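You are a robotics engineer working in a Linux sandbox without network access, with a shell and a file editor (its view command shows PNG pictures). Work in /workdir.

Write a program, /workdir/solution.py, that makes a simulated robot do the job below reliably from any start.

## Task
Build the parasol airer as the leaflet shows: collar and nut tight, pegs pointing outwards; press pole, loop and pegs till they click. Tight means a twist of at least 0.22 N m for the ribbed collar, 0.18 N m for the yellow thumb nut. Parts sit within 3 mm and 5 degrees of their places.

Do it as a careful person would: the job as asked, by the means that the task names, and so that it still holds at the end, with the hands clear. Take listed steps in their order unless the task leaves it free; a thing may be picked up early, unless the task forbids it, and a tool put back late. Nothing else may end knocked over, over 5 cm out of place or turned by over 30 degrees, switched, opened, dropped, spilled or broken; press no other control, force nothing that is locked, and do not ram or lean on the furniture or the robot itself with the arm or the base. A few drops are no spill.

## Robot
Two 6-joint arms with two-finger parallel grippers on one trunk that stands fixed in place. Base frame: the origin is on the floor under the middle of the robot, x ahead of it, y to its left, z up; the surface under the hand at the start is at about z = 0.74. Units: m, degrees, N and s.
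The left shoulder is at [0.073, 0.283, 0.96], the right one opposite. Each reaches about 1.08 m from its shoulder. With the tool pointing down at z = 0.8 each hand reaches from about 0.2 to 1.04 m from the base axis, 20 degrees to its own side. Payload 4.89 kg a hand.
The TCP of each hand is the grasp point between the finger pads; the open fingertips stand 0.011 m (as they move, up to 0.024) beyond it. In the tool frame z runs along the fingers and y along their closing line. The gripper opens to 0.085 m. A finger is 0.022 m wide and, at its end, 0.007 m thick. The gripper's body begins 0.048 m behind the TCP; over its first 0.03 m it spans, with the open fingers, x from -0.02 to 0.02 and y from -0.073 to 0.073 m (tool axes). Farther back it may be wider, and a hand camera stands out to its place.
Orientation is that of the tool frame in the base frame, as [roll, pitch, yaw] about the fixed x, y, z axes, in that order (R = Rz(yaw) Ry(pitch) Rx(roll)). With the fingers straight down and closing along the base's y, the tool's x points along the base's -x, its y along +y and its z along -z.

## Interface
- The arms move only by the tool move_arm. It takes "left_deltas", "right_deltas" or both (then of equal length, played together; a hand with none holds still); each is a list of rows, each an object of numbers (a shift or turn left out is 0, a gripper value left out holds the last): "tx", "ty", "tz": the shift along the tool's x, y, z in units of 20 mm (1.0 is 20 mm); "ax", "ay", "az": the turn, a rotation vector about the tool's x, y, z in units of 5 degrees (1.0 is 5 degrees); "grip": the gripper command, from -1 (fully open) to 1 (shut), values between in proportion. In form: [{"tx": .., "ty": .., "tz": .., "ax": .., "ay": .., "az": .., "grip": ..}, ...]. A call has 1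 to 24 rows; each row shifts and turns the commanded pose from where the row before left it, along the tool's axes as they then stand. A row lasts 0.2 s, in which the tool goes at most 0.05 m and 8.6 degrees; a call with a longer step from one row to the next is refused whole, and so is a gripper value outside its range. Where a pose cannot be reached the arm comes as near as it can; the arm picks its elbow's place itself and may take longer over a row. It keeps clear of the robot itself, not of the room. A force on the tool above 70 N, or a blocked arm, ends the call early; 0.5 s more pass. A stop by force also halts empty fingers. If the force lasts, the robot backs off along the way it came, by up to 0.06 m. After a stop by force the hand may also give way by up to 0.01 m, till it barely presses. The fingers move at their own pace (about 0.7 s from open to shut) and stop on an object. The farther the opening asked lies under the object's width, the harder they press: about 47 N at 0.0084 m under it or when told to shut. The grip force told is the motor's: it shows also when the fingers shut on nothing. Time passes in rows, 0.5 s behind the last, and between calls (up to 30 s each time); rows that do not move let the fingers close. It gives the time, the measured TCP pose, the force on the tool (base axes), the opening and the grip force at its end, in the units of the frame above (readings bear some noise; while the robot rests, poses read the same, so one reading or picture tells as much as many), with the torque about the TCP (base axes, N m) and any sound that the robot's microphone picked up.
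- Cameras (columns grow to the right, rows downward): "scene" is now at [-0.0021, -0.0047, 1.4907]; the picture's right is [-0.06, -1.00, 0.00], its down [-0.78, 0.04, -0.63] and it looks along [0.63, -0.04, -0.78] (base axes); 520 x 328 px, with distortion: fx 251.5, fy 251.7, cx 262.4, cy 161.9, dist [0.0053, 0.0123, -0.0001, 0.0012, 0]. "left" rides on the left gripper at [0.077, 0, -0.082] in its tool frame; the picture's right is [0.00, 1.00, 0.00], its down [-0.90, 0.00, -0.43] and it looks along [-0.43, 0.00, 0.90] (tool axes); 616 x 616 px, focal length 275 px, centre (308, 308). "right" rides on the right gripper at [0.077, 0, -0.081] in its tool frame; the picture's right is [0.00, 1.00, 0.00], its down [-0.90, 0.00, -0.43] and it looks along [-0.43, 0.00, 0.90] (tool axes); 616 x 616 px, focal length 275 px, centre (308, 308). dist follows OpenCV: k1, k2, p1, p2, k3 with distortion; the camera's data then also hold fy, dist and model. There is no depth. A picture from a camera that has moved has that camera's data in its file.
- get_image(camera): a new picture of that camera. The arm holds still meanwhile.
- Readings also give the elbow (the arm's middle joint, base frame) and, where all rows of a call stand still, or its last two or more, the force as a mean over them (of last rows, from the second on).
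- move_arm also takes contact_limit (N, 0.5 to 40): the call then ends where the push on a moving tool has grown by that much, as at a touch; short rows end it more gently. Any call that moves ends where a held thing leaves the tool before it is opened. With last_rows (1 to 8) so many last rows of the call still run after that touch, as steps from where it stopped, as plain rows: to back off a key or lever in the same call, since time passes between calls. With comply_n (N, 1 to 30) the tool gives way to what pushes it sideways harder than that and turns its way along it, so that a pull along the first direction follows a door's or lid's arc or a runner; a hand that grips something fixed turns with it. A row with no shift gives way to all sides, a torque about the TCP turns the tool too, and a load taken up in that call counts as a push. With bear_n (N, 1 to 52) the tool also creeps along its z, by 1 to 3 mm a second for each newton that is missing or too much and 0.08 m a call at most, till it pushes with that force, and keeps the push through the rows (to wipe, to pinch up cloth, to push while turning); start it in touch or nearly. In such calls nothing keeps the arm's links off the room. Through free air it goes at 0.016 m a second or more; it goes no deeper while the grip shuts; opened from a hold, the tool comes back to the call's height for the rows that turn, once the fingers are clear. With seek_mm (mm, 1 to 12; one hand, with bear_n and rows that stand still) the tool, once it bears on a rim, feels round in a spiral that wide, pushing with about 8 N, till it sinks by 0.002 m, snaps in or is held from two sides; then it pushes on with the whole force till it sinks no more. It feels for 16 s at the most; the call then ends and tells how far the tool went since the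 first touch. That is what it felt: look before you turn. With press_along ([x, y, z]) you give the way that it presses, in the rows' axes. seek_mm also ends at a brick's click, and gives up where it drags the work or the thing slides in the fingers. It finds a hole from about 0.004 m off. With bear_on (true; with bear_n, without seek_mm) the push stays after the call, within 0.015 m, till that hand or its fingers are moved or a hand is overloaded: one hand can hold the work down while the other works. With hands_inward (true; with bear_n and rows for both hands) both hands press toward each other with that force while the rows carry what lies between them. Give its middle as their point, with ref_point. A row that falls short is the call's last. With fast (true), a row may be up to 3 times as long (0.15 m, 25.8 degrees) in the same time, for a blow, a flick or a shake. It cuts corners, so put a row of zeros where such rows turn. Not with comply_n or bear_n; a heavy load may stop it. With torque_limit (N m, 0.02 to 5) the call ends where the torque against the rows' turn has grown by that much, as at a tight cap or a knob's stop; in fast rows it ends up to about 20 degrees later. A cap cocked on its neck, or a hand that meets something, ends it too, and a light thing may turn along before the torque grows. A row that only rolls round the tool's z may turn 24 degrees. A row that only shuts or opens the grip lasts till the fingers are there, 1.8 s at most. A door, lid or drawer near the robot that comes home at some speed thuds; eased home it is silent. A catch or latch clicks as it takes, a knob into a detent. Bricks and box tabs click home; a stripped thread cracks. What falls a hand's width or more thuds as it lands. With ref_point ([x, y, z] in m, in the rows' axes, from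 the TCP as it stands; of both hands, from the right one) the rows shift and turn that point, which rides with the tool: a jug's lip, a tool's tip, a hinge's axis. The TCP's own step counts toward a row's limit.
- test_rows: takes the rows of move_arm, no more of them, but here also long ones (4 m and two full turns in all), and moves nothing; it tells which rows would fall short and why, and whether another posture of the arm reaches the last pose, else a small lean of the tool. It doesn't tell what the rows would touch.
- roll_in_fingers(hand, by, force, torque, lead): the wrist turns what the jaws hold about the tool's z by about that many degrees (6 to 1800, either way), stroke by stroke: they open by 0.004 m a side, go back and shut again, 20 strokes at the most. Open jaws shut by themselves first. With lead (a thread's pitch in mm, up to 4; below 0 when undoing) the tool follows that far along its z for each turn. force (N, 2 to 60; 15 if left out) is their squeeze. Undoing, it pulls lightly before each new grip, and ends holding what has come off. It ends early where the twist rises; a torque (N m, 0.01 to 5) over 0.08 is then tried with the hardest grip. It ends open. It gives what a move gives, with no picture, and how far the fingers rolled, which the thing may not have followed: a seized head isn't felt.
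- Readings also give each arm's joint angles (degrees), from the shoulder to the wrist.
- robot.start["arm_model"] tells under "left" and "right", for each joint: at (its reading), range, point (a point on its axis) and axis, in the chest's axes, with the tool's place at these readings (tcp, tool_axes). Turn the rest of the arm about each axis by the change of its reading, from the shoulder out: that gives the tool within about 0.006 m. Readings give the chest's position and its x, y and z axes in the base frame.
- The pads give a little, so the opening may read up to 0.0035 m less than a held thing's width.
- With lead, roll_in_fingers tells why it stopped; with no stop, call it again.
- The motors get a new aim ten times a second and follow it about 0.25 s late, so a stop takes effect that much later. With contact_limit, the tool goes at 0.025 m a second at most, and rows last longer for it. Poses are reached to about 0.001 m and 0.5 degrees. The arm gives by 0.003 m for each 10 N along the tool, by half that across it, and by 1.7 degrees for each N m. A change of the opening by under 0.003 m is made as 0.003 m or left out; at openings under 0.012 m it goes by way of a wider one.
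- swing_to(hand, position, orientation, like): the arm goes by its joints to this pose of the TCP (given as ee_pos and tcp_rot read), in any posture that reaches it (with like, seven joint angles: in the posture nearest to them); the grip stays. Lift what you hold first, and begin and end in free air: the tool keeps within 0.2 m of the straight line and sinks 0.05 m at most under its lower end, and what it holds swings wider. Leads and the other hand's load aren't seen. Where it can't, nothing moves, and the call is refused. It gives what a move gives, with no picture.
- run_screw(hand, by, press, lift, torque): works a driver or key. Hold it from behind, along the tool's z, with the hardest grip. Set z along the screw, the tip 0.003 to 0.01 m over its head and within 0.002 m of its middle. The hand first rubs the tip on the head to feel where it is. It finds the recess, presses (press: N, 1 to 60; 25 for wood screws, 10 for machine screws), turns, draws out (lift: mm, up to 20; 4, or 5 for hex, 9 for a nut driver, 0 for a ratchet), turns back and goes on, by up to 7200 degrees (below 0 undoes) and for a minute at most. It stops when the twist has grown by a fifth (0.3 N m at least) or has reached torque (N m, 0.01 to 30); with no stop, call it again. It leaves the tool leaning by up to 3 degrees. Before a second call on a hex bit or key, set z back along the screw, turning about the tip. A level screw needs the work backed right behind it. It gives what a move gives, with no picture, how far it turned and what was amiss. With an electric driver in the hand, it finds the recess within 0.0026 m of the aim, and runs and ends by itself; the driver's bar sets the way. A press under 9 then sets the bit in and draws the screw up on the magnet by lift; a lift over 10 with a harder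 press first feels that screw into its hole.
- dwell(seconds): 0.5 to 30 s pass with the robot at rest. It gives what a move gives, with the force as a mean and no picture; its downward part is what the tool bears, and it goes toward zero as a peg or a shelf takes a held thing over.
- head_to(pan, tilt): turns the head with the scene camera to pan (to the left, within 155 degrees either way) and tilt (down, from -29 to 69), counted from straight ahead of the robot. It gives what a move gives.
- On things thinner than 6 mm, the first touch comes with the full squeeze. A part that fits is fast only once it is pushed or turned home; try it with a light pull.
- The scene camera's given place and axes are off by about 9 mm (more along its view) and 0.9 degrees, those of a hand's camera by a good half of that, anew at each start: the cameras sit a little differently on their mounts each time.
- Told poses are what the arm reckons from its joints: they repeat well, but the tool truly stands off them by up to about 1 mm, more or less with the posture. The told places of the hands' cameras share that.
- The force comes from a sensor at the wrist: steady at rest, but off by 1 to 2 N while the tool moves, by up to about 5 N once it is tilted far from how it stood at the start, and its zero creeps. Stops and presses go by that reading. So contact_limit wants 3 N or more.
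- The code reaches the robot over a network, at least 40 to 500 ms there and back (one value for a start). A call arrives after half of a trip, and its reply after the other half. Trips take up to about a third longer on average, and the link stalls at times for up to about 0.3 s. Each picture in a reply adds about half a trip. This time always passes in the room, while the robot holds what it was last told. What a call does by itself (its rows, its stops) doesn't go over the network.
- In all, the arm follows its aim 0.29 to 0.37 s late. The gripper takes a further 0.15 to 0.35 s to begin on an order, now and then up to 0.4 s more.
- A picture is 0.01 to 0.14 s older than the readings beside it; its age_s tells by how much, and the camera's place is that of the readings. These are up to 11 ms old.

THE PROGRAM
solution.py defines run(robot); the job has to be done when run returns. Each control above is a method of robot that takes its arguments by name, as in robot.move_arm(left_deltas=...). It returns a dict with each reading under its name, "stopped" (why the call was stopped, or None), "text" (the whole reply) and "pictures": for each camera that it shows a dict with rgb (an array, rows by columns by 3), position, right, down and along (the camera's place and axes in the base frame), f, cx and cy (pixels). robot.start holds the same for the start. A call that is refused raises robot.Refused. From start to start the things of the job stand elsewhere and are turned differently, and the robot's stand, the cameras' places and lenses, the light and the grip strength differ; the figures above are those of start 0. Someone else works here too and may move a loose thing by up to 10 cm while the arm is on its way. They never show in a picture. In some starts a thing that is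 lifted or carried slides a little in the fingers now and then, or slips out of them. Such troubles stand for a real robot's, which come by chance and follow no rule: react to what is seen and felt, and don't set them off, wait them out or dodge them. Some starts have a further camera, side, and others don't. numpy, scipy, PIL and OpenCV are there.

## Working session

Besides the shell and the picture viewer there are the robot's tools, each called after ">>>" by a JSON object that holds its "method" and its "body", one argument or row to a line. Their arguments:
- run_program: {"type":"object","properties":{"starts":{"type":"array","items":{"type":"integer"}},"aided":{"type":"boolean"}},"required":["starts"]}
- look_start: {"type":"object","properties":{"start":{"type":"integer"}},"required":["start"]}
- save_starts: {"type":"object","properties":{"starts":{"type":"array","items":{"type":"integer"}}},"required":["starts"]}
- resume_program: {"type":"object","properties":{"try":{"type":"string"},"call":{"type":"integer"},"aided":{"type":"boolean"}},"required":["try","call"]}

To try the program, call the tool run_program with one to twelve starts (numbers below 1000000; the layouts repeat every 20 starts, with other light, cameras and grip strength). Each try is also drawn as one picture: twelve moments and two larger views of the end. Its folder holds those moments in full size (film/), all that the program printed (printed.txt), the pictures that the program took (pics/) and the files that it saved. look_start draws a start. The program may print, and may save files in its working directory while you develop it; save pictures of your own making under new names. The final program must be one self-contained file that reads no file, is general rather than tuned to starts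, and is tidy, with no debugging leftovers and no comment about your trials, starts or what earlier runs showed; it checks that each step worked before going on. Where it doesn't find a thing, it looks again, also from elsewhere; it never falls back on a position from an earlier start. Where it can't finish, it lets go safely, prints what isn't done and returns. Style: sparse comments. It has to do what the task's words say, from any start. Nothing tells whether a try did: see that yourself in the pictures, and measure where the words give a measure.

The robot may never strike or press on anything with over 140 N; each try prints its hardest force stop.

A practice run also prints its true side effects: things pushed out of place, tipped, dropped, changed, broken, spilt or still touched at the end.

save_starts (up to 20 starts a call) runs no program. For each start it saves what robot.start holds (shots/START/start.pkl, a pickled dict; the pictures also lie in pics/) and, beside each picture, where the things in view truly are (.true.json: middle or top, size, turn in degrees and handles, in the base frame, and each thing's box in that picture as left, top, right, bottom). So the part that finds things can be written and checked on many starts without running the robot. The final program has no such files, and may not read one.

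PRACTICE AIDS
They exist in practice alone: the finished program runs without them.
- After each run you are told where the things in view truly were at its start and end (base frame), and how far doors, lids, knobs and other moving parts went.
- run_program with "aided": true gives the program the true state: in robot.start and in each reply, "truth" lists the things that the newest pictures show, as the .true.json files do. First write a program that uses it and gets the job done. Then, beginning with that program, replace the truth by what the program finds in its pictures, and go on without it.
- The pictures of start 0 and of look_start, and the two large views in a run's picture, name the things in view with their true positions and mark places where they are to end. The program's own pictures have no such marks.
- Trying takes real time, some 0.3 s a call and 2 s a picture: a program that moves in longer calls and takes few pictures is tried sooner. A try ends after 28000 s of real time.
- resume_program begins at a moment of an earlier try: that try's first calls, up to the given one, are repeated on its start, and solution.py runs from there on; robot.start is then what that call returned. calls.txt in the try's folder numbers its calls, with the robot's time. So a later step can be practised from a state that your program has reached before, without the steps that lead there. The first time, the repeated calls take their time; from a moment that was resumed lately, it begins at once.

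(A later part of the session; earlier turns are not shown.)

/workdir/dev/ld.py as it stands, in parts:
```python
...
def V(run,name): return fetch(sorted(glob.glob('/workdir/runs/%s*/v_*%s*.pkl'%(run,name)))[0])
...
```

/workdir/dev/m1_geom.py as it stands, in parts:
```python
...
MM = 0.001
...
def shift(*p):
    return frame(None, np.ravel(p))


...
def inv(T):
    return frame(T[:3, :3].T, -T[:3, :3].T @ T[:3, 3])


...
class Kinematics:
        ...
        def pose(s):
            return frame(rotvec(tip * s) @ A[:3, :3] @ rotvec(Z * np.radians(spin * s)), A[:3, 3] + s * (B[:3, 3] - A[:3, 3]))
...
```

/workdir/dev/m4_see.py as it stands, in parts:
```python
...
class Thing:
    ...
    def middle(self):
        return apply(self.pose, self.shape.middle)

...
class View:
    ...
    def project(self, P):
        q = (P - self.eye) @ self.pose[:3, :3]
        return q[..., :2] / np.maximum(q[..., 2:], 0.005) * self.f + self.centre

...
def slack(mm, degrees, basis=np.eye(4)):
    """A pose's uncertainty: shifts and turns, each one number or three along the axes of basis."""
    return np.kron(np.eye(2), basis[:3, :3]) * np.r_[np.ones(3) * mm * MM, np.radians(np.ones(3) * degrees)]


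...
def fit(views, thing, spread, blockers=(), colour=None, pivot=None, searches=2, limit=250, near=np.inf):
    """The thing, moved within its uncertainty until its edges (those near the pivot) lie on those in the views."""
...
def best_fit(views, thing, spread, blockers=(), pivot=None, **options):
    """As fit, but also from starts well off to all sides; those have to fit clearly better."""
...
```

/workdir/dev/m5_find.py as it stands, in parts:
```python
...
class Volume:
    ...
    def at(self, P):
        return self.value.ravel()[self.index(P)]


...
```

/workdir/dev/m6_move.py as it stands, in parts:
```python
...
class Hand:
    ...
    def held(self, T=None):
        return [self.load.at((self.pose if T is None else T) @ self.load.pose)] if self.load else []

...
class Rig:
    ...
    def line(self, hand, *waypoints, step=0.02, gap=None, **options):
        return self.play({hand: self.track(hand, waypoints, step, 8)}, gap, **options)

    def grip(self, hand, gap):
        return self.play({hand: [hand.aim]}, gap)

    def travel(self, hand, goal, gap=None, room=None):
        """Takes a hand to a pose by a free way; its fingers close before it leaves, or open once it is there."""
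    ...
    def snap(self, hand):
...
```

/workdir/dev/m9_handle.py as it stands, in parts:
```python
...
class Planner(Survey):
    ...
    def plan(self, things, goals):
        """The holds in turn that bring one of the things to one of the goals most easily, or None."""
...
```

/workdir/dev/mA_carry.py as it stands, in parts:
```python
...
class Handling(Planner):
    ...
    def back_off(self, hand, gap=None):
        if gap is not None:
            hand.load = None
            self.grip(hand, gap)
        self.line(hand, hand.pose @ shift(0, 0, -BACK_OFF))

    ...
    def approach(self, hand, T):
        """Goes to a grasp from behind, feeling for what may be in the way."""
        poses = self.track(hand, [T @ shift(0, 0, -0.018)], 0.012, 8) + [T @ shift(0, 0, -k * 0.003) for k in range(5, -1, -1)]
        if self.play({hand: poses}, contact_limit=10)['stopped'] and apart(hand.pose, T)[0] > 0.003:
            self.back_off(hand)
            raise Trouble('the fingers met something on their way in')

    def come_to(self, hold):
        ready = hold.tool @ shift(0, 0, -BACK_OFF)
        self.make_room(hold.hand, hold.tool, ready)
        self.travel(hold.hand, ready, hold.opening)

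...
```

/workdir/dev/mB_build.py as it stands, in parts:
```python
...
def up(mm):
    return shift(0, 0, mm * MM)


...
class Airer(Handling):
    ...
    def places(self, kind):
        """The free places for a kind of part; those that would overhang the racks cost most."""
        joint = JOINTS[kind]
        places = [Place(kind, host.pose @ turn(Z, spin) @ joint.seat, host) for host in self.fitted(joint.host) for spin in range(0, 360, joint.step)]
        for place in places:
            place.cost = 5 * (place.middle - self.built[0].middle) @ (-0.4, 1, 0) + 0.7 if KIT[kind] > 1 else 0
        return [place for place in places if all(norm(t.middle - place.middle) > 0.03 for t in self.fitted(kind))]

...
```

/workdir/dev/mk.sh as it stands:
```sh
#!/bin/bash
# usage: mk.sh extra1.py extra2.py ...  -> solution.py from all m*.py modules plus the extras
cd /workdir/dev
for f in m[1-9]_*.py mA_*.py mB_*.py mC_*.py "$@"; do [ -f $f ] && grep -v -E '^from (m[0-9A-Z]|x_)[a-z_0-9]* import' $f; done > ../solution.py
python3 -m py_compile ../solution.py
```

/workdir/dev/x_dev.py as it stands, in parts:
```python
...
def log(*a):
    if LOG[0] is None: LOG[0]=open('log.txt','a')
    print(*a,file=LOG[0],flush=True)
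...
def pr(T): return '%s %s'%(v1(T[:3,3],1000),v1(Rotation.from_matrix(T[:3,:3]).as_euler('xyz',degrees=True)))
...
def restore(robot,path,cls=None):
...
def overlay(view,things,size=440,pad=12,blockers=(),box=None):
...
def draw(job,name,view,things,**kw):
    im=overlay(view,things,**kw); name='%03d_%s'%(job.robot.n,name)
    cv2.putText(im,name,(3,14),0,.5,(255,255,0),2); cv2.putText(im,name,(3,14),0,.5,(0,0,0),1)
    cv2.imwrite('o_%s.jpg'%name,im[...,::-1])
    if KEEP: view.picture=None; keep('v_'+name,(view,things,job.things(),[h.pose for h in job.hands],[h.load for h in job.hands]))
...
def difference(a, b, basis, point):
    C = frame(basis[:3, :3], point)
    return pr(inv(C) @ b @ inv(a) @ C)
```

View /workdir/pics/a.png

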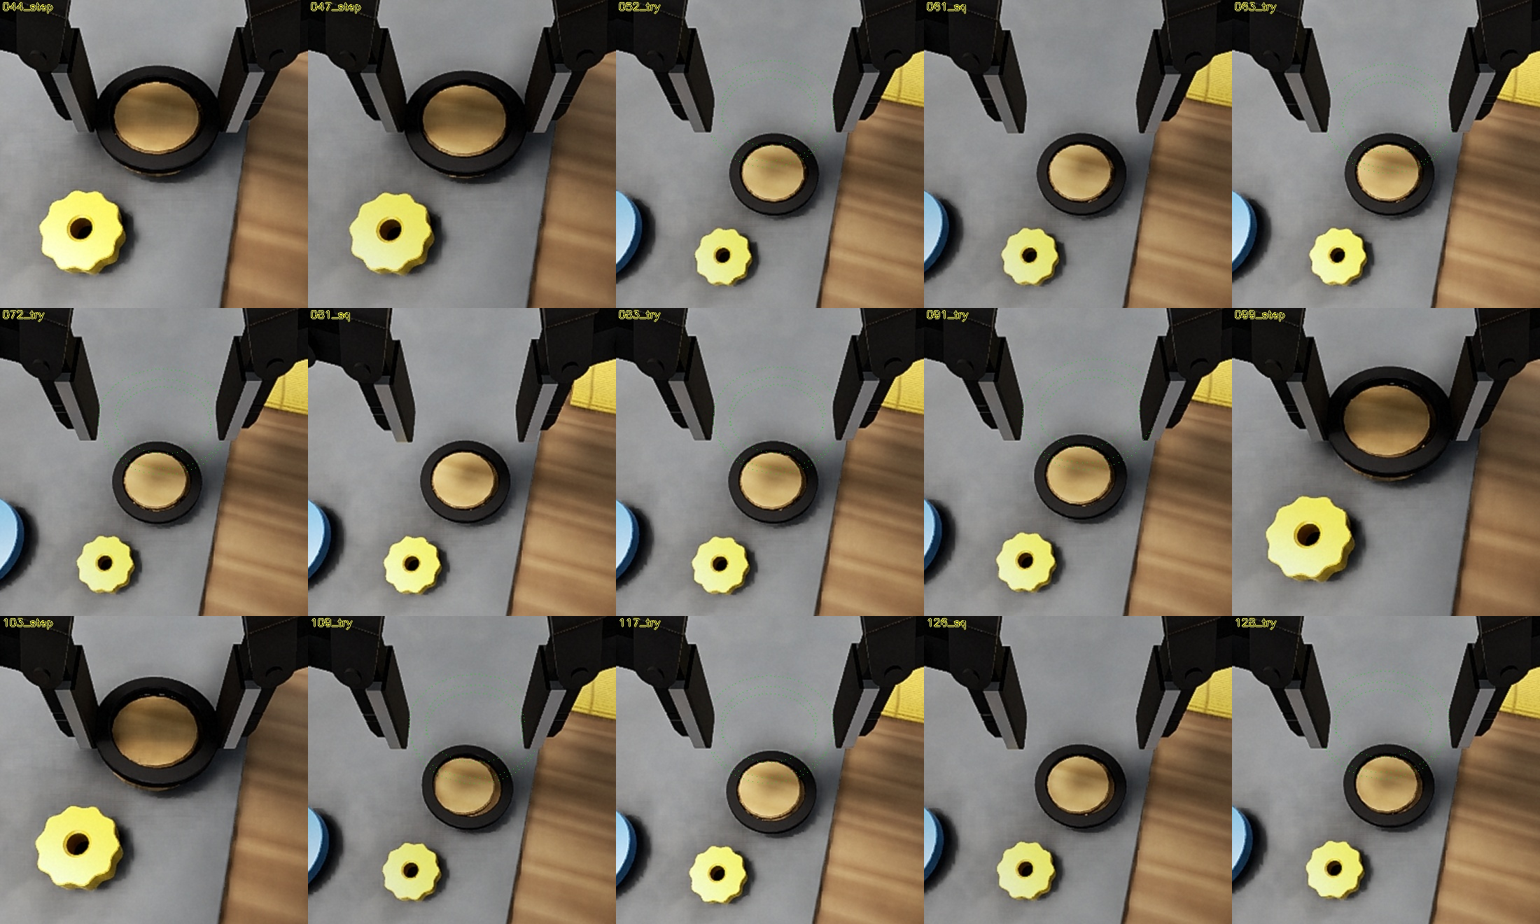

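```bash
cd /workdir/dev; cat ld.py; cat > t_g.py <<'EOF'
from ld import *
ims=[]
for n in ('044_step','047_step','099_step','103_step','109_try'):
    view,_,things,poses,_=V('026_start24',n)
    g=next(t for t in things if t.kind=='gasket')
    s=best_fit([view],g,slack(2,3),[])
    print(n,pr(inv(g.pose)@s.pose),s.support)
    c=view.project(g.middle[None])[0]
    ims.append(overlay(view,[],size=520,box=(c[0],c[1],80)))
cv2.imwrite('/workdir/pics/a.png',np.vstack([np.hstack(ims[:3]),np.hstack(ims[3:]+[ims[0]*0])])[...,::-1])
EOF
python3 t_g.py; sed -n 1,16p ../runs/026_start24/log.txt | cut -c1-150;  grep -A12 "TRY rising" ../runs/026_start24/log.txt | cut -c1-150
```

```text
import os,sys,glob; os.environ['OMP_NUM_THREADS']='1'; os.environ['OPENBLAS_NUM_THREADS']='1'
exec(compile(open('/workdir/solution.py').read(),'solution.py','exec'),globals())
def V(run,name): return fetch(sorted(glob.glob('/workdir/runs/%s*/v_*%s*.pkl'%(run,name)))[0])
def montage(ims,path='/workdir/pics/a.png',cols=4):
    h,w=ims[0].shape[:2]; ims=list(ims)+[np.zeros_like(ims[0])]*(-len(ims)%cols if len(ims)>cols else 0); cols=min(cols,len(ims))
    cv2.imwrite(path,np.vstack([np.hstack(ims[k:k+cols]) for k in range(0,len(ims),cols)])[...,::-1])
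044_step (-0.6 -1.2 -0.1) (0.4 -0.7 -0.0) 0.6190631270306703
047_step (-0.7 -1.3 -0.7) (0.2 0.4 0.0) 0.5633026070353687
099_step (-0.3 -1.8 0.2) (1.2 -1.6 -0.0) 0.6000289481320549
103_step (-0.5 -1.8 0.5) (4.2 -1.3 0.3) 0.5750773017617609
109_try (-1.1 -3.5 1.3) (5.8 0.2 0.0) 0.733438596287798
#36 t75 n7  R p(-99.6 -344.5 81.7) e(0.1 -0.3 0.8) 0.1 F(0 1 -1) M(-0.17 -0.01 0.00) g13.9/0 
#37 t77 n1  R p(-99.5 -344.3 81.5) e(0.2 -0.1 0.6) 0.2 F(0 1 -1) M(-0.16 0.04 -0.01) g74.0/0 
#38 t78 n1  R p(-99.5 -344.3 81.5) e(0.2 -0.1 0.6) 0.2 F(-0 1 -1) M(-0.16 0.00 0.00) g74.0/0 
#40 t82 n12 contact_limit=10 R p(-100.6 -345.5 31.3) e(-0.2 -0.5 0.4) 0.2 F(-1 1 0) M(-0.16 -0.08 0.01) g74.0/0 
#41 t83 n1  R p(-100.6 -345.5 31.2) e(-0.2 -0.5 0.3) 0.2 F(-1 1 0) M(-0.11 -0.11 0.00) g56.8/3 
#42 t84 n1  R p(-100.7 -345.4 32.3) e(-0.3 -0.4 0.4) 0.2 F(-1 1 -0) M(-0.09 -0.12 0.00) g56.8/3 
#43 t85 n1  R p(-100.7 -345.4 33.2) e(-0.3 -0.4 0.3) 0.2 F(-1 1 -1) M(-0.13 -0.10 0.01) g56.8/2 
#45 t86 n1  R p(-100.4 -345.4 34.3) e(-0.0 -0.4 0.4) 0.2 F(-1 1 -0) M(-0.11 -0.11 -0.01) g55.9/0 
#46 t87 n1  R p(-100.5 -345.5 35.2) e(-0.1 -0.5 0.3) 0.2 F(-1 1 -0) M(-0.11 -0.12 0.00) g55.9/0 
#48 t88 n1  R p(-100.6 -345.4 36.6) e(-0.2 -0.4 0.7) 0.2 F(-1 0 -1) M(-0.08 -0.09 -0.01) g55.9/0 
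#49 t89 n1  R p(-100.5 -345.5 37.4) e(-0.1 -0.5 0.5) 0.2 F(-0 1 -1) M(-0.09 -0.06 0.00) g55.9/0 
#50 t90 n1  R p(-100.7 -345.5 38.5) e(-0.3 -0.5 0.6) 0.2 F(-0 0 0) M(-0.07 -0.05 0.00) g55.9/0 
#51 t92 n7  R p(-100.8 -344.8 91.7) e(-0.4 0.2 0.8) 0.2 F(0 0 -1) M(-0.01 0.00 -0.02) g55.9/0 
TRY steps 56 0 56.8/3 1.4:56.8/3 2.3:56.8/2 3.4:55.9/0 4.3:55.9/0 5.7:55.9/0 6.5:55.9/0 7.6:55.9/0 55.9/0 support 0.05 (-1.7 2.0 -0.8) (0.0 1.0 0.2)
#53 t94 n1  R p(-100.8 -344.8 91.8) e(-0.4 0.2 0.9) 0.2 F(-0 0 -1) M(-0.02 -0.04 -0.01) g74.0/0 
#54 t95 n2  R p(-99.7 -344.2 81.3) e(-0.0 -0.0 0.4) 0.2 F(-1 0 0) M(-0.10 -0.10 0.01) g74.0/0 
TRY rising 55 -7 60.9/0 55.3/0 55.3/0 support 0.08 (-0.5 -3.2 -0.5) (7.0 1.9 0.1)
#92 t142 n1  R p(-101.2 -346.1 83.9) e(-0.3 -0.2 0.0) 0.2 F(-0 0 -0) M(-0.08 -0.10 -0.01) g74.0/0 
#93 t143 n1  R p(-99.8 -344.3 80.8) e(-0.1 -0.1 -0.1) 0.2 F(-1 0 0) M(-0.07 -0.17 0.00) g74.0/0 
#95 t146 n12 contact_limit=10 R p(-101.0 -346.2 28.3) e(-0.1 -0.2 0.4) 0.2 F(-1 1 0) M(-0.09 -0.09 0.00) g74.0/0 
#96 t148 n1  R p(-101.1 -346.3 28.2) e(-0.2 -0.3 0.3) 0.2 F(-1 1 0) M(-0.10 -0.08 0.01) g56.8/12 
#97 t149 n1  R p(-101.0 -346.3 29.0) e(-0.1 -0.3 0.1) 0.2 F(-1 0 -0) M(-0.08 -0.11 0.00) g56.8/12 
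#98 t150 n1  R p(-101.0 -346.3 30.3) e(-0.1 -0.3 0.4) 0.1 F(-1 1 -0) M(0.00 -0.06 0.00) g55.6/8 
#100 t151 n1  R p(-100.9 -346.2 31.1) e(0.0 -0.2 0.2) 0.2 F(-1 0 -0) M(-0.05 -0.07 0.00) g53.2/0 row 1 (right hand): the held thing left the tool; the
#101 t152 swing_to position=[ 0.63 -0.44  0.78] orientation=[-179.9   -0.1 -165. ] R p(-100.9 -346.2 31.0) e(0.0 -0.2 0.1) 0.2 F(-1 0 -0) M(-0.01 -0.1
#102 t153 n1  R p(-101.1 -346.3 32.3) e(-0.2 -0.3 0.4) 0.2 F(-1 0 -1) M(-0.06 -0.11 0.00) g55.6/6 
#104 t154 n1  R p(-101.0 -346.2 33.4) e(-0.1 -0.2 0.5) 0.2 F(-1 0 -0) M(-0.04 -0.09 0.00) g55.6/7 
#105 t155 n1  R p(-101.1 -346.0 34.7) e(-0.2 -0.0 0.8) 0.2 F(-1 0 1) M(-0.07 -0.14 -0.02) g53.2/1 row 1 (right hand): the held thing left the tool; th
#106 t156 swing_to position=[ 0.63 -0.44  0.78] orientation=[-179.8   -0.1 -165. ] R p(-101.2 -346.0 34.6) e(-0.3 -0.0 0.7) 0.2 F(-1 1 1) M(-0.09 -0.0
```

View /workdir/pics/a.png

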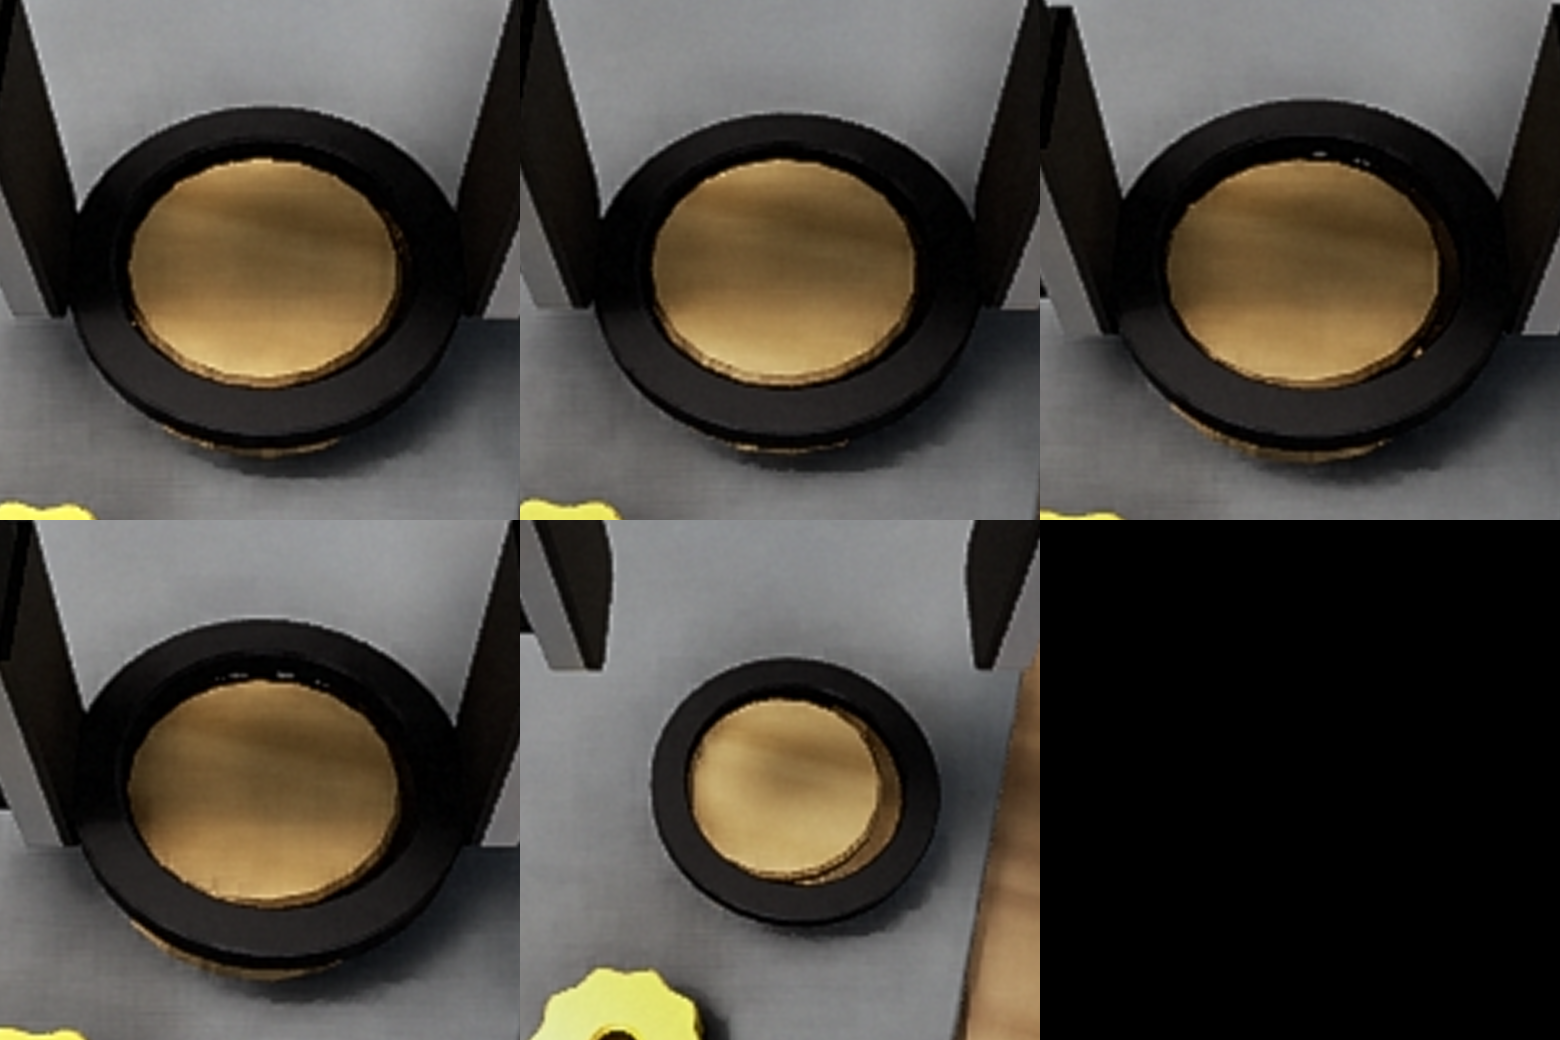

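```bash
cd /workdir/dev; cat > e5.py <<'EOF'
@guarded
def run(robot):
    job=restore(robot,'/workdir/runs/024_start24/ck_035.pkl',Job)
    thing=next(t for t in job.loose if t.kind=='gasket'); hold=job.plan([thing],job.places('gasket'))[0]; hand=hold.hand
    job.come_to(hold)
    def G(): return '%.1f/%.1f'%(hand.gap*1000,hand.squeeze)
    for target,dz in ((.8,-3),(.8,0),(1.4,-3),(1.4,0),(2.,-3),(.5,-3),(.8,-3),(1.1,-3)):
        job.travel(hand,hold.tool@shift(0,0,-.05),hold.opening)
        view=job.snap(hand); seen=fit([view],thing,slack((1.5,1.5,.3),(1,1,3)),job.things(thing))
        T=shift((seen.middle-thing.middle)*(1,1,0))@up(dz)@hold.tool
        job.approach(hand,T); out=[]; ask=56.3
        for k in range(8):
            job.grip(hand,ask*MM); out.append('%.2f>%s'%(ask,G()))
            if abs(hand.squeeze-target)<.35: break
            ask+=(hand.squeeze-target)/3.3 if hand.squeeze>.4 else -.25
            if k<7: job.grip(hand,.0615)
        job.line(hand,up(10)@T,step=.004); out.append('| '+G())
        job.line(hand,up(60)@T,step=.012); out.append(G())
        view=job.snap(hand); held=thing.at(hand.pose@inv(T)@seen.pose); s=best_fit([view],held,slack(1.5,3),[])
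        log('TRY',target,dz,' '.join(out),'support %.2f'%s.support,difference(held.pose,s.pose,hand.pose,held.middle))
        draw(job,'try',view,[s],box=(308,330,150))
        if s.support>.3:
            job.line(hand,up(12)@T); job.line(hand,up(.5)@T,step=.005,contact_limit=5); job.back_off(hand,hold.opening)
        else: job.grip(hand,hold.opening)
EOF
./mk.sh x_dev.py e5.py; sed -n 240,247p ../runs/024_start30/log.txt | cut -c1-140
```

```text
pre gasket (-0.1 -0.3 0.0) (0.2 0.1 -0.0) 0.62 173
#209 t438 n12 contact_limit=10 R p(-99.6 -341.5 30.8) e(-0.0 0.6 -0.1) 0.3 F(-0 0 0) M(-0.04 -0.03 0.04) g73.9/0 
#210 t440 n1  R p(-99.6 -341.5 31.0) e(-0.0 0.6 0.1) 0.3 F(-0 0 0) M(-0.02 -0.07 0.03) g56.5/1 
#211 t442 n7 contact_limit=15 R p(-100.0 -341.4 62.4) e(-0.4 0.7 -0.5) 0.3 F(-0 -0 -0) M(0.04 -0.05 0.03) g56.5/1 
#212 t446 n12  R p(9.0 35.9 91.9) e(-0.0 1.1 -0.3) 0.3 F(-0 -1 0) M(0.06 -0.03 0.05) g56.5/1 
#214 t448 n3  R p(1.0 1.7 82.4) e(1.0 0.7 0.2) 0.2 F(-0 0 0) M(-0.02 -0.02 0.02) g56.5/2 
held gasket (0.6 0.0 -0.0) (-0.5 -1.4 -0.0) 0.55 153
goal (-0.3 1.2 0.6) (-0.0 -0.0 -0.0) 0.61 110
```

>>> {"method": "resume_program", "body": {
  "try": "024_start24",
  "call": 35
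}}

```text
start 24: the program ran to its end; ended at 324 s after 178 calls; force stops 0; side effects: none; picture: runs/027_start24/film.png
truly, at the start (base frame, m): drip dish middle [0.77, -0.385, 0.758], turned -90.0 degrees; dish gasket middle [0.635, -0.435, 0.761], turned -90.0 degrees; slotted hub middle [0.575, -0.255, 0.76], turned -90.0 degrees; airer arm middle [0.775, 0.272, 0.77], turned 0.0 degrees; airer arm middle [0.775, 0.235, 0.77], turned 0.0 degrees; airer arm middle [0.775, 0.198, 0.77], turned 0.0 degrees; airer arm middle [0.775, 0.161, 0.77], turned 0.0 degrees; airer arm middle [0.566, 0.151, 0.755], turned 109.0 degrees; airer arm middle [0.775, 0.087, 0.77], turned 0.0 degrees; clamp disc middle [0.567, -0.34, 0.761], turned -90.0 degrees; ribbed collar middle [0.695, -0.231, 0.757], turned 15.0 degrees; six-sided pole middle [0.57, -0.093, 0.769], turned 97.0 degrees; clip-on peg middle [0.672, 0.196, 0.754], turned 48.0 degrees; clip-on peg middle [0.627, 0.236, 0.795], turned -180.0 degrees; clip-on peg middle [0.678, 0.27, 0.756], turned -164.0 degrees; clip-on peg middle [0.602, 0.128, 0.757], turned -26.0 degrees
truly, at the end (base frame, m): drip dish middle [0.734, -0.091, 0.776], turned -97.0 degrees; dish gasket middle [0.635, -0.437, 0.761], turned -88.0 degrees; slotted hub middle [0.575, -0.255, 0.76], turned -90.0 degrees; airer arm middle [0.775, 0.272, 0.77], turned 0.0 degrees; airer arm middle [0.775, 0.235, 0.77], turned 0.0 degrees; airer arm middle [0.775, 0.198, 0.77], turned 0.0 degrees; airer arm middle [0.775, 0.161, 0.77], turned 0.0 degrees; airer arm middle [0.566, 0.151, 0.755], turned 109.0 degrees; airer arm middle [0.775, 0.087, 0.77], turned 0.0 degrees; clamp disc middle [0.567, -0.34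, 0.761], turned -90.0 degrees; ribbed collar middle [0.695, -0.231, 0.757], turned 15.0 degrees; six-sided pole middle [0.57, -0.093, 0.769], turned 97.0 degrees; clip-on peg middle [0.672, 0.196, 0.754], turned 47.0 degrees; clip-on peg middle [0.627, 0.236, 0.795], turned -180.0 degrees; clip-on peg middle [0.678, 0.27, 0.756], turned -164.0 degrees; clip-on peg middle [0.602, 0.128, 0.757], turned -26.0 degrees
```

```bash
cd /workdir; grep -E "^TRY|Trace|Error" runs/027_start24/log.txt
```

```text
TRY 0.8 -3 56.30>56.8/2.9 56.94>56.8/0.7 | 56.8/0.3 56.8/0.1 support 0.68 (0.1 -0.0 1.1) (0.1 -0.1 -0.0)
TRY 0.8 0 56.30>56.8/0.1 56.05>56.8/3.1 56.75>56.8/0.4 56.50>56.8/0.1 56.25>56.8/0.1 56.00>56.8/3.4 56.78>56.8/0.1 56.53>56.8/0.1 | 56.8/0.1 56.8/0.1 support 0.70 (0.3 0.0 1.2) (0.2 -0.2 -0.0)
TRY 1.4 -3 56.30>56.8/0.0 56.05>56.8/2.4 56.35>56.8/0.2 56.10>56.8/0.0 55.85>56.8/2.3 56.13>56.8/0.7 55.91>56.8/2.9 56.37>56.8/0.2 | 56.8/0.4 56.8/0.0 support 0.67 (0.5 -0.0 1.3) (0.2 -0.5 0.0)
TRY 1.4 0 56.30>56.8/0.1 56.05>56.8/0.1 55.80>56.8/2.8 56.22>56.8/0.5 55.95>56.8/0.0 55.70>56.8/2.6 56.07>56.8/0.6 55.82>56.8/3.0 | 55.6/0.0 55.6/0.0 support 0.03 (0.4 0.1 0.3) (0.1 -0.4 0.0)
TRY 2.0 -3 56.30>56.8/0.1 56.05>56.8/0.0 55.80>56.4/2.5 55.95>56.4/0.6 55.53>56.4/2.3 | 55.6/0.1 55.6/0.1 support 0.05 (2.5 2.4 0.3) (-1.0 0.5 0.3)
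TRY 0.5 -3 56.30>56.4/0.0 56.05>56.4/0.0 55.80>56.4/3.0 56.56>56.4/0.0 56.31>56.4/0.0 56.06>56.4/0.0 55.81>56.4/3.4 56.69>56.4/0.2 | 56.4/0.8 56.4/0.6 support 0.69 (0.5 -0.0 1.0) (0.1 -0.7 0.0)
TRY 0.8 -3 56.30>56.4/0.2 56.05>56.4/0.0 55.80>56.4/3.0 56.47>56.4/0.3 56.22>56.4/0.0 55.97>56.4/0.1 55.72>56.4/3.6 56.57>56.4/0.3 | 56.4/0.2 56.4/0.7 support 0.68 (0.7 -0.0 1.2) (0.1 -0.6 -0.0)
TRY 1.1 -3 56.30>56.4/0.1 56.05>56.4/0.1 55.80>56.4/2.4 56.19>56.4/0.2 55.94>56.4/0.0 55.69>56.4/2.9 56.24>56.4/0.3 55.99>56.4/0.1 | 56.4/0.1 56.4/0.2 support 0.67 (0.6 -0.0 1.2) (0.2 -0.4 -0.0)
```

```bash
cd /workdir/dev; cat mB_build.py
```

```text
from mA_carry import *


# ---------------------------------------------------------------- putting the airer together

def up(mm):
    return shift(0, 0, mm * MM)


class Joint:
    """How a part goes onto its host: its seat and the turns that are alike; the heights over the seat (mm) at which it
    is surely on, first meets the host, and is held to look; and the spot on the host to look at, with its radius."""

    def __init__(self, host, seat, step, on, lead, hover, mark, near):
        self.host, self.seat, self.step, self.on, self.lead, self.hover = host, seat, step, on, lead, hover
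        self.mark, self.near = np.array(mark) * MM, near * MM


JOINTS = dict(
    dish=Joint('foot', up(17.5), 15, 6, 30, 45, (0, 0, 47), 80),
    gasket=Joint('foot', up(21.3), 15, 26, 26, 40, (0, 0, 47), 30),
    collar=Joint('foot', up(26), 15, 11, 21, 35, (0, 0, 47), 30),
    pole=Joint('foot', up(17.5) @ turn(Z, 30), 60, 6, 30, 44, (0, 0, 47), 23),
    hub=Joint('pole', up(136.3), 60, 5, 24, 78, (0, 0, 165), 50),
    arm=Joint('hub', up(22.2) @ shift(0.01925, 0, 0), 60, 7, 17, 28, (0, 0, 22), 40),
    disc=Joint('pole', up(171), 15, 6, 35, 45, (0, 0, 185), 42),
    nut=Joint('pole', up(180.2), 15, 12, 26, 36, (0, 0, 190), 33),
    loop=Joint('pole', up(197.6), 60, 4.5, 8.5, 22, (0, 0, 195), 33),
    peg=Joint('arm', up(11.5) @ shift(0.108, 0, 0), 360, 8.3, 9.5, 22, (108, 0, 12), 35))
CLICKS = dict(pole=(0, 0, 0.2055), loop=(0, 0, 0.0468), peg=(0.002, 0, 0.012))  # where to press each
THREADS = dict(collar=(2, 0.38), nut=(1.25, 0.32))  # pitch in mm, twist in N m


class Place(Thing):
    """A part as it is to sit on its host."""

    def __init__(self, kind, pose, host):
        super().__init__(kind, pose)
        self.host, self.hover, self.cost = host, JOINTS[kind].hover * MM, 0.0


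class Airer(Handling):
    def fitted(self, *kinds):
        return [t for t in self.built if t.kind in kinds]

    def places(self, kind):
        """The free places for a kind of part; those that would overhang the racks cost most."""
        joint = JOINTS[kind]
        places = [Place(kind, host.pose @ turn(Z, spin) @ joint.seat, host) for host in self.fitted(joint.host) for spin in range(0, 360, joint.step)]
        for place in places:
            place.cost = 5 * (place.middle - self.built[0].middle) @ (-0.4, 1, 0) + 0.7 if KIT[kind] > 1 else 0
        return [place for place in places if all(norm(t.middle - place.middle) > 0.03 for t in self.fitted(kind))]

    def hover(self, hold, seat):
        """Holds the part over its seat on the host and looks at both; returns the place as it is seen."""
        hand, host, joint = hold.hand, hold.part.host, JOINTS[hold.part.kind]
        self.make_room(hand, hold.tool)
        over, mark = up(joint.hover) @ host.pose @ seat @ inv(hand.load.pose), apply(host.pose, joint.mark)
        room, views = self.room(hand), []
        peeks = (up(10) @ shift(unit(over[:3, :3] @ way * (1, 1, 0)) * 0.035) @ over for way in (-X, Y, -Y))
        for pose in [T for T in peeks if Route(hand, room, hand.gap, hand.load).gaps(T).min() > 0.006][:1] + [over]:
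            self.travel(hand, pose, room=room)
            views.append(self.snap(hand))
        self.spot = mark
        held = self.see_load(hand, views[-1], self.things())
        for view in views:
            view.blockers += hand.held(view.pose @ inv(hand.mount))
        group = [host] if held.kind == 'peg' else [t for t in self.built if t.kind not in ('arm', 'peg')]
        spread = slack((1.5, 1.5, 0.5), (0.2, 0.2, dict(pole=8, hub=2.5, arm=2.5, peg=2.5).get(held.kind, 0.1)))
        seen = best_fit(views, host.carrying(group), spread, self.things(*group), mark, near=joint.near)
        log('goal', difference(host.pose, seen.pose, self.board.pose, mark), '%.2f %.0f' % (seen.support, seen.seen))
        if seen.support < 0.25:
            raise Trouble(f'the {host.kind} is not where it was')
        move = np.r_[apply(seen.pose, joint.mark) - mark, log_rot(seen.pose @ inv(host.pose))] * (1, 1, 0, 0, 0, 1)
        self.move_built(displaced(move, mark), group if held.kind == 'peg' else self.built)
        draw(self, 'hover_' + held.kind, views[0], [t for t in group if norm(t.middle - mark) < 0.1], box=(*views[0].project(mark), 90))
        return host.pose @ seat

    def height(self, hand, goal):
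        return (hand.held()[0].pose[2, 3] - goal[2, 3]) / MM

    def lower(self, hand, goal, end):
        """Lowers the part onto its place until it bears on something."""
        T, joint = goal @ inv(hand.load.pose), JOINTS[hand.load.kind]
        self.line(hand, up(joint.hover - 5) @ T, step=0.01)
        heights = [joint.hover - 5]
        while heights[-1] > end:
            heights.append(heights[-1] - (2 if heights[-1] < joint.lead + 3 else 4))
        self.play({hand: [up(z) @ T for z in heights[1:]]}, contact_limit=7)

    def bear(self, hand, poses, **options):
        self.play({hand: poses}, bear_n=10, press_along=(-hand.aim[2, :3]).tolist(), **options)

    def press(self, hand):
        """Pushes straight down, harder step by step, until there is a click."""
        start, free = hand.aim, hand.force[2]
        for depth in range(3, 39, 3):
            if self.clicked or hand.force[2] - free > 48:
                break
            if self.play({hand: [up(1.5 - depth) @ start, up(-depth) @ start]})['stopped']:
                break
        self.rest(hand)

    def insert(self, hold):
        """Brings the held part onto its place, feeling for it if need be; returns its pose there."""
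        hand, kind, joint = hold.hand, hold.part.kind, JOINTS[hold.part.kind]
        seat, self.clicked = inv(hold.part.host.pose) @ hold.part.pose, False
        for reach in (2.5, 4, 5):
            goal = self.hover(hold, seat)
            if kind == 'gasket':
                T, hand.load = goal @ inv(hand.load.pose), None
                self.line(hand, up(14) @ T, step=0.004, contact_limit=7)
                return goal

            def is_on():
                log('height %.1f' % self.height(hand, goal), v1((hand.held()[0].pose - goal)[:2, 3], 1000))
                return self.clicked or self.height(hand, goal) < joint.on
            self.lower(hand, goal, -5)
            if not is_on() and kind != 'peg':
                self.bear(hand, [hand.aim] * 3)
            if not is_on() or (kind == 'peg' and reach > 3):
                self.bear(hand, [hand.aim] * 2, seek_mm=reach)
            if not is_on() and kind in ('pole', 'hub', 'arm'):
                self.bear(hand, [about(turn(Z, a), goal[:3, 3]) @ hand.aim for a in (2, 4, 6, 3, 0, -2, -4, -6, -3, 0)])
            if kind in CLICKS and (is_on() or kind == 'peg'):
                self.press(hand)
            if is_on() and (self.clicked or kind != 'peg' or self.height(hand, goal) < 3):
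                return up(max(self.height(hand, goal), 0)) @ goal if kind in THREADS else goal
            self.line(hand, up(joint.hover - self.height(hand, goal)) @ hand.pose, step=0.008)
        raise Trouble(f'the {kind} does not go onto its place')

    def add(self, holds):
        hold = self.fetch(holds)
        with self.trying(hold) as hand:
            thing = Thing(hold.part.kind, self.insert(hold))
        thing.home = self.clicked if thing.kind in CLICKS else thing.kind not in ('gasket', *THREADS)
        self.built.append(thing)
        self.back_off(hand, hold.opening)
        if not self.clicked and thing.kind != 'gasket' and not self.sits(thing, [self.snap(hand)]):
            if not self.sits(thing, self.views_of(thing.middle, CLOSE_VIEWS, 0.2, 3)):
                self.built.remove(thing)
                raise Trouble(f'the {thing.kind} did not stay in its place')

    def sits(self, thing, views):
        """Whether the views show a part where it was put."""
        turns = (1, 2.5, 2) if thing.kind == 'arm' else (1, 1, dict(nut=12, hub=3).get(thing.kind, 1))
        seen = best_fit(views, thing, slack(1, turns, thing.pose), self.things(thing), thing.pose[:3, 3])
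        log('after', thing.kind, difference(thing.pose, seen.pose, thing.pose, thing.pose[:3, 3]), '%.2f %.0f' % (seen.support, seen.seen))
        draw(self, 'after_' + thing.kind, views[0], [seen]) if views else None
        return seen.support > 0.35 and apart(seen.pose, thing.pose)[0] < 0.004 and angle(seen.pose[:3, 2], Z) < 7

    def reach(self, thing, grasps, plays):
        """Brings open fingers about a part of the airer."""
        room, self.spot = Room(self.things(thing), self.board), thing.middle
        holds = [Hold(hand, g, thing, room, plays, g.cost + 2 * norm(hand.pose[:3, 3] - thing.middle)) for hand in self.hands for g in grasps]
        for hold in best_holds(self.wary(holds), 1):
            with self.trying(hold) as hand:
                self.come_to(hold)
                self.approach(hand, hold.tool)
            return hold
        raise Trouble(f'the {thing.kind} is out of reach')

    def send_home(self, thing):
        self.spot = thing.middle
        if thing.kind == 'gasket':
            self.push_gasket(thing)
        elif thing.kind in THREADS:
            self.tighten(thing)
        else:
            self.push_top(thing)
        thing.home = True

    def push_gasket(self, gasket):
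        """Slides the gasket down the foot's boss with the fingertips, across it and across again."""
        hand, gap = self.right, 0.046
        for yaw in (90, 0):
            T = pointing_down(gasket.pose[:3, 3] + (4.7 * MM + fingertip(gap)) * Z, yaw)
            self.make_room(hand, T)
            self.travel(hand, up(34) @ T, gap)
            self.line(hand, up(-18) @ T, step=0.003, contact_limit=35)
            height = (hand.pose[2, 3] - T[2, 3]) / MM
            log('gasket at %.1f' % height)
            self.line(hand, up(34) @ T, step=0.012)
        if height < -3:
            self.built.remove(gasket)
        if abs(height) > 3:
            raise Trouble('the gasket does not lie on the dish')

    def push_top(self, thing):
        """Presses a part that has not clicked yet with shut fingertips."""
        hold = self.reach(thing, pinches([np.array(CLICKS[thing.kind]) / MM + 5 * Z], Y, 0, (0,), spins=range(0, 180, 45)), (0,))
        self.clicked = False
        self.press(hold.hand)
        self.back_off(hold.hand)
        if not self.clicked:
            raise Trouble(f'the {thing.kind} does not click')

    def tighten(self, thing):
        pitch, twist = THREADS[thing.kind]
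        joint = JOINTS[thing.kind]
        seat = (self.fitted(joint.host)[0].pose @ joint.seat)[2, 3]
        hold = self.reach(thing, across(FITTING[thing.kind][0].width / MM, 2 * thing.shape.middle[2] / MM, (2.5,), 30), (14, 10))
        hand = hold.hand

        def roll(degrees):
            reply = self.call('roll_in_fingers', hand=hand.name, by=degrees, lead=pitch * np.sign(degrees), torque=0.07, force=20)
            self.rest(hand)
            turns = np.sign(degrees) * abs(float(re.search(r'fingers rolled: (\S+)', reply['text'])[1])) / 360
            thing.pose[2, 3] = max(thing.pose[2, 3] - turns * pitch * MM, seat)
            return 'stopped' in reply['text']
        tight = any(roll(1500) for _ in range(6)) and self.wring(hand, twist, hold.opening)
        log('tight', tight, '%.1f' % ((thing.pose[2, 3] - seat) / MM))
        cocked = tight and thing.pose[2, 3] > seat + 0.003
        if cocked:
            roll(-400)
        self.back_off(hand, hold.opening)
        if cocked or not tight:
            raise Trouble(f'the {thing.kind} is not tight')
        thing.pose[2, 3] = seat

    def wring(self, hand, twist, opening):
        """Turns on in small steps until the wrist feels the twist; says whether it did."""
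        for _ in range(4):
            self.line(hand, hand.aim @ turn(Z, min(hand.arm.solve(hand.aim)['roll'] - 20, 0)))
            free = hand.moment[2]
            self.grip(hand, 0)
            while hand.arm.solve(hand.aim)['roll'] > -150:
                felt = hand.moment[2] - free
                log('twist %.2f' % felt)
                if felt > twist:
                    return True
                self.play({hand: [hand.aim @ turn(Z, np.clip((twist - felt) / 0.05, 2, 5))]})
            self.grip(hand, opening)
        return False

    def see_arms(self):
        """Measures how the arms stand; returns by how many degrees each one that is there is off its place."""
        hub, arms = self.fitted('hub')[0], self.fitted('arm')
        views, errors = self.views_of(apply(hub.pose, 0.03 * Z), ((-60, 12), (60, 12), (0, 12), *CLOSE_VIEWS), 0.2, 2), {}
        if len(views) < 2:
            raise Trouble('the arms cannot be seen')
        top = self.fitted('arm', 'peg')
        star = best_fit(views, hub.carrying(top), slack((1, 1, 0.1), (0.01, 0.01, 6)), self.things(hub, *top), limit=80)
        log('star', difference(hub.pose, star.pose, self.board.pose, hub.middle), '%.2f' % star.support)
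        self.move_built(star.pose @ inv(hub.pose), self.built if apart(star.pose, hub.pose)[1] > 7 else top)
        for arm in arms:
            pegs = [t for t in self.fitted('peg') if norm(t.pose[:3, 3] - apply(arm.pose, 0.108 * X)) < 0.03]
            seen = best_fit(views, arm, slack((0.5, 0.8, 0.4), (0.1, 0.4 if self.fitted('nut') else 2, 3), arm.pose), self.things(arm, *pegs), arm.pose[:3, 3])
            if seen.support > 0.3:
                self.move_built(seen.pose @ inv(arm.pose), [arm, *pegs])
                errors[arm] = wrap(heading(apply(inv(hub.pose), arm.middle)), 60), wrap(heading(hub.pose[:3, :3].T @ arm.pose[:3, 0]), 60)
            log('arm', rel(self, arm.pose), '%.2f' % seen.support, np.array(errors.get(arm, 0)))
        draw(self, 'arms', views[0], arms)
        return errors

    def straighten_arms(self):
        """Sets right the arms that the nut has dragged round, by closing the fingers lightly where each should stand."""
        hub = self.fitted('hub')[0]
        for _ in range(3):
            crooked = [arm for arm, (off, skew) in self.see_arms().items() if abs(off) > 1.7 or abs(skew) > 3]
            for arm in crooked:
                spin = 60 * np.round(heading(apply(inv(hub.pose), arm.middle)) / 60)
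                pegs = [t for t in self.fitted('peg') if norm(t.pose[:3, 3] - apply(arm.pose, 0.108 * X)) < 0.03]
                self.move_built(hub.pose @ turn(Z, spin) @ JOINTS['arm'].seat @ inv(arm.pose), [arm, *pegs])
                hand = self.reach(arm, pinches([(80, 0, 5.75)], Y, 10, (4,), TILTS), (40, 30)).hand
                place = hand.aim
                self.grip(hand, 0.0105)
                for _ in range(4):
                    lag = (place - hand.pose)[:3, 3] * (1, 1, 0)
                    if norm(lag) > 0.6 * MM:
                        self.play({hand: [shift(0.8 * lag) @ hand.aim] * 2})
                self.rest(hand)
                self.back_off(hand, 0.03)
            if not crooked:
                return
```

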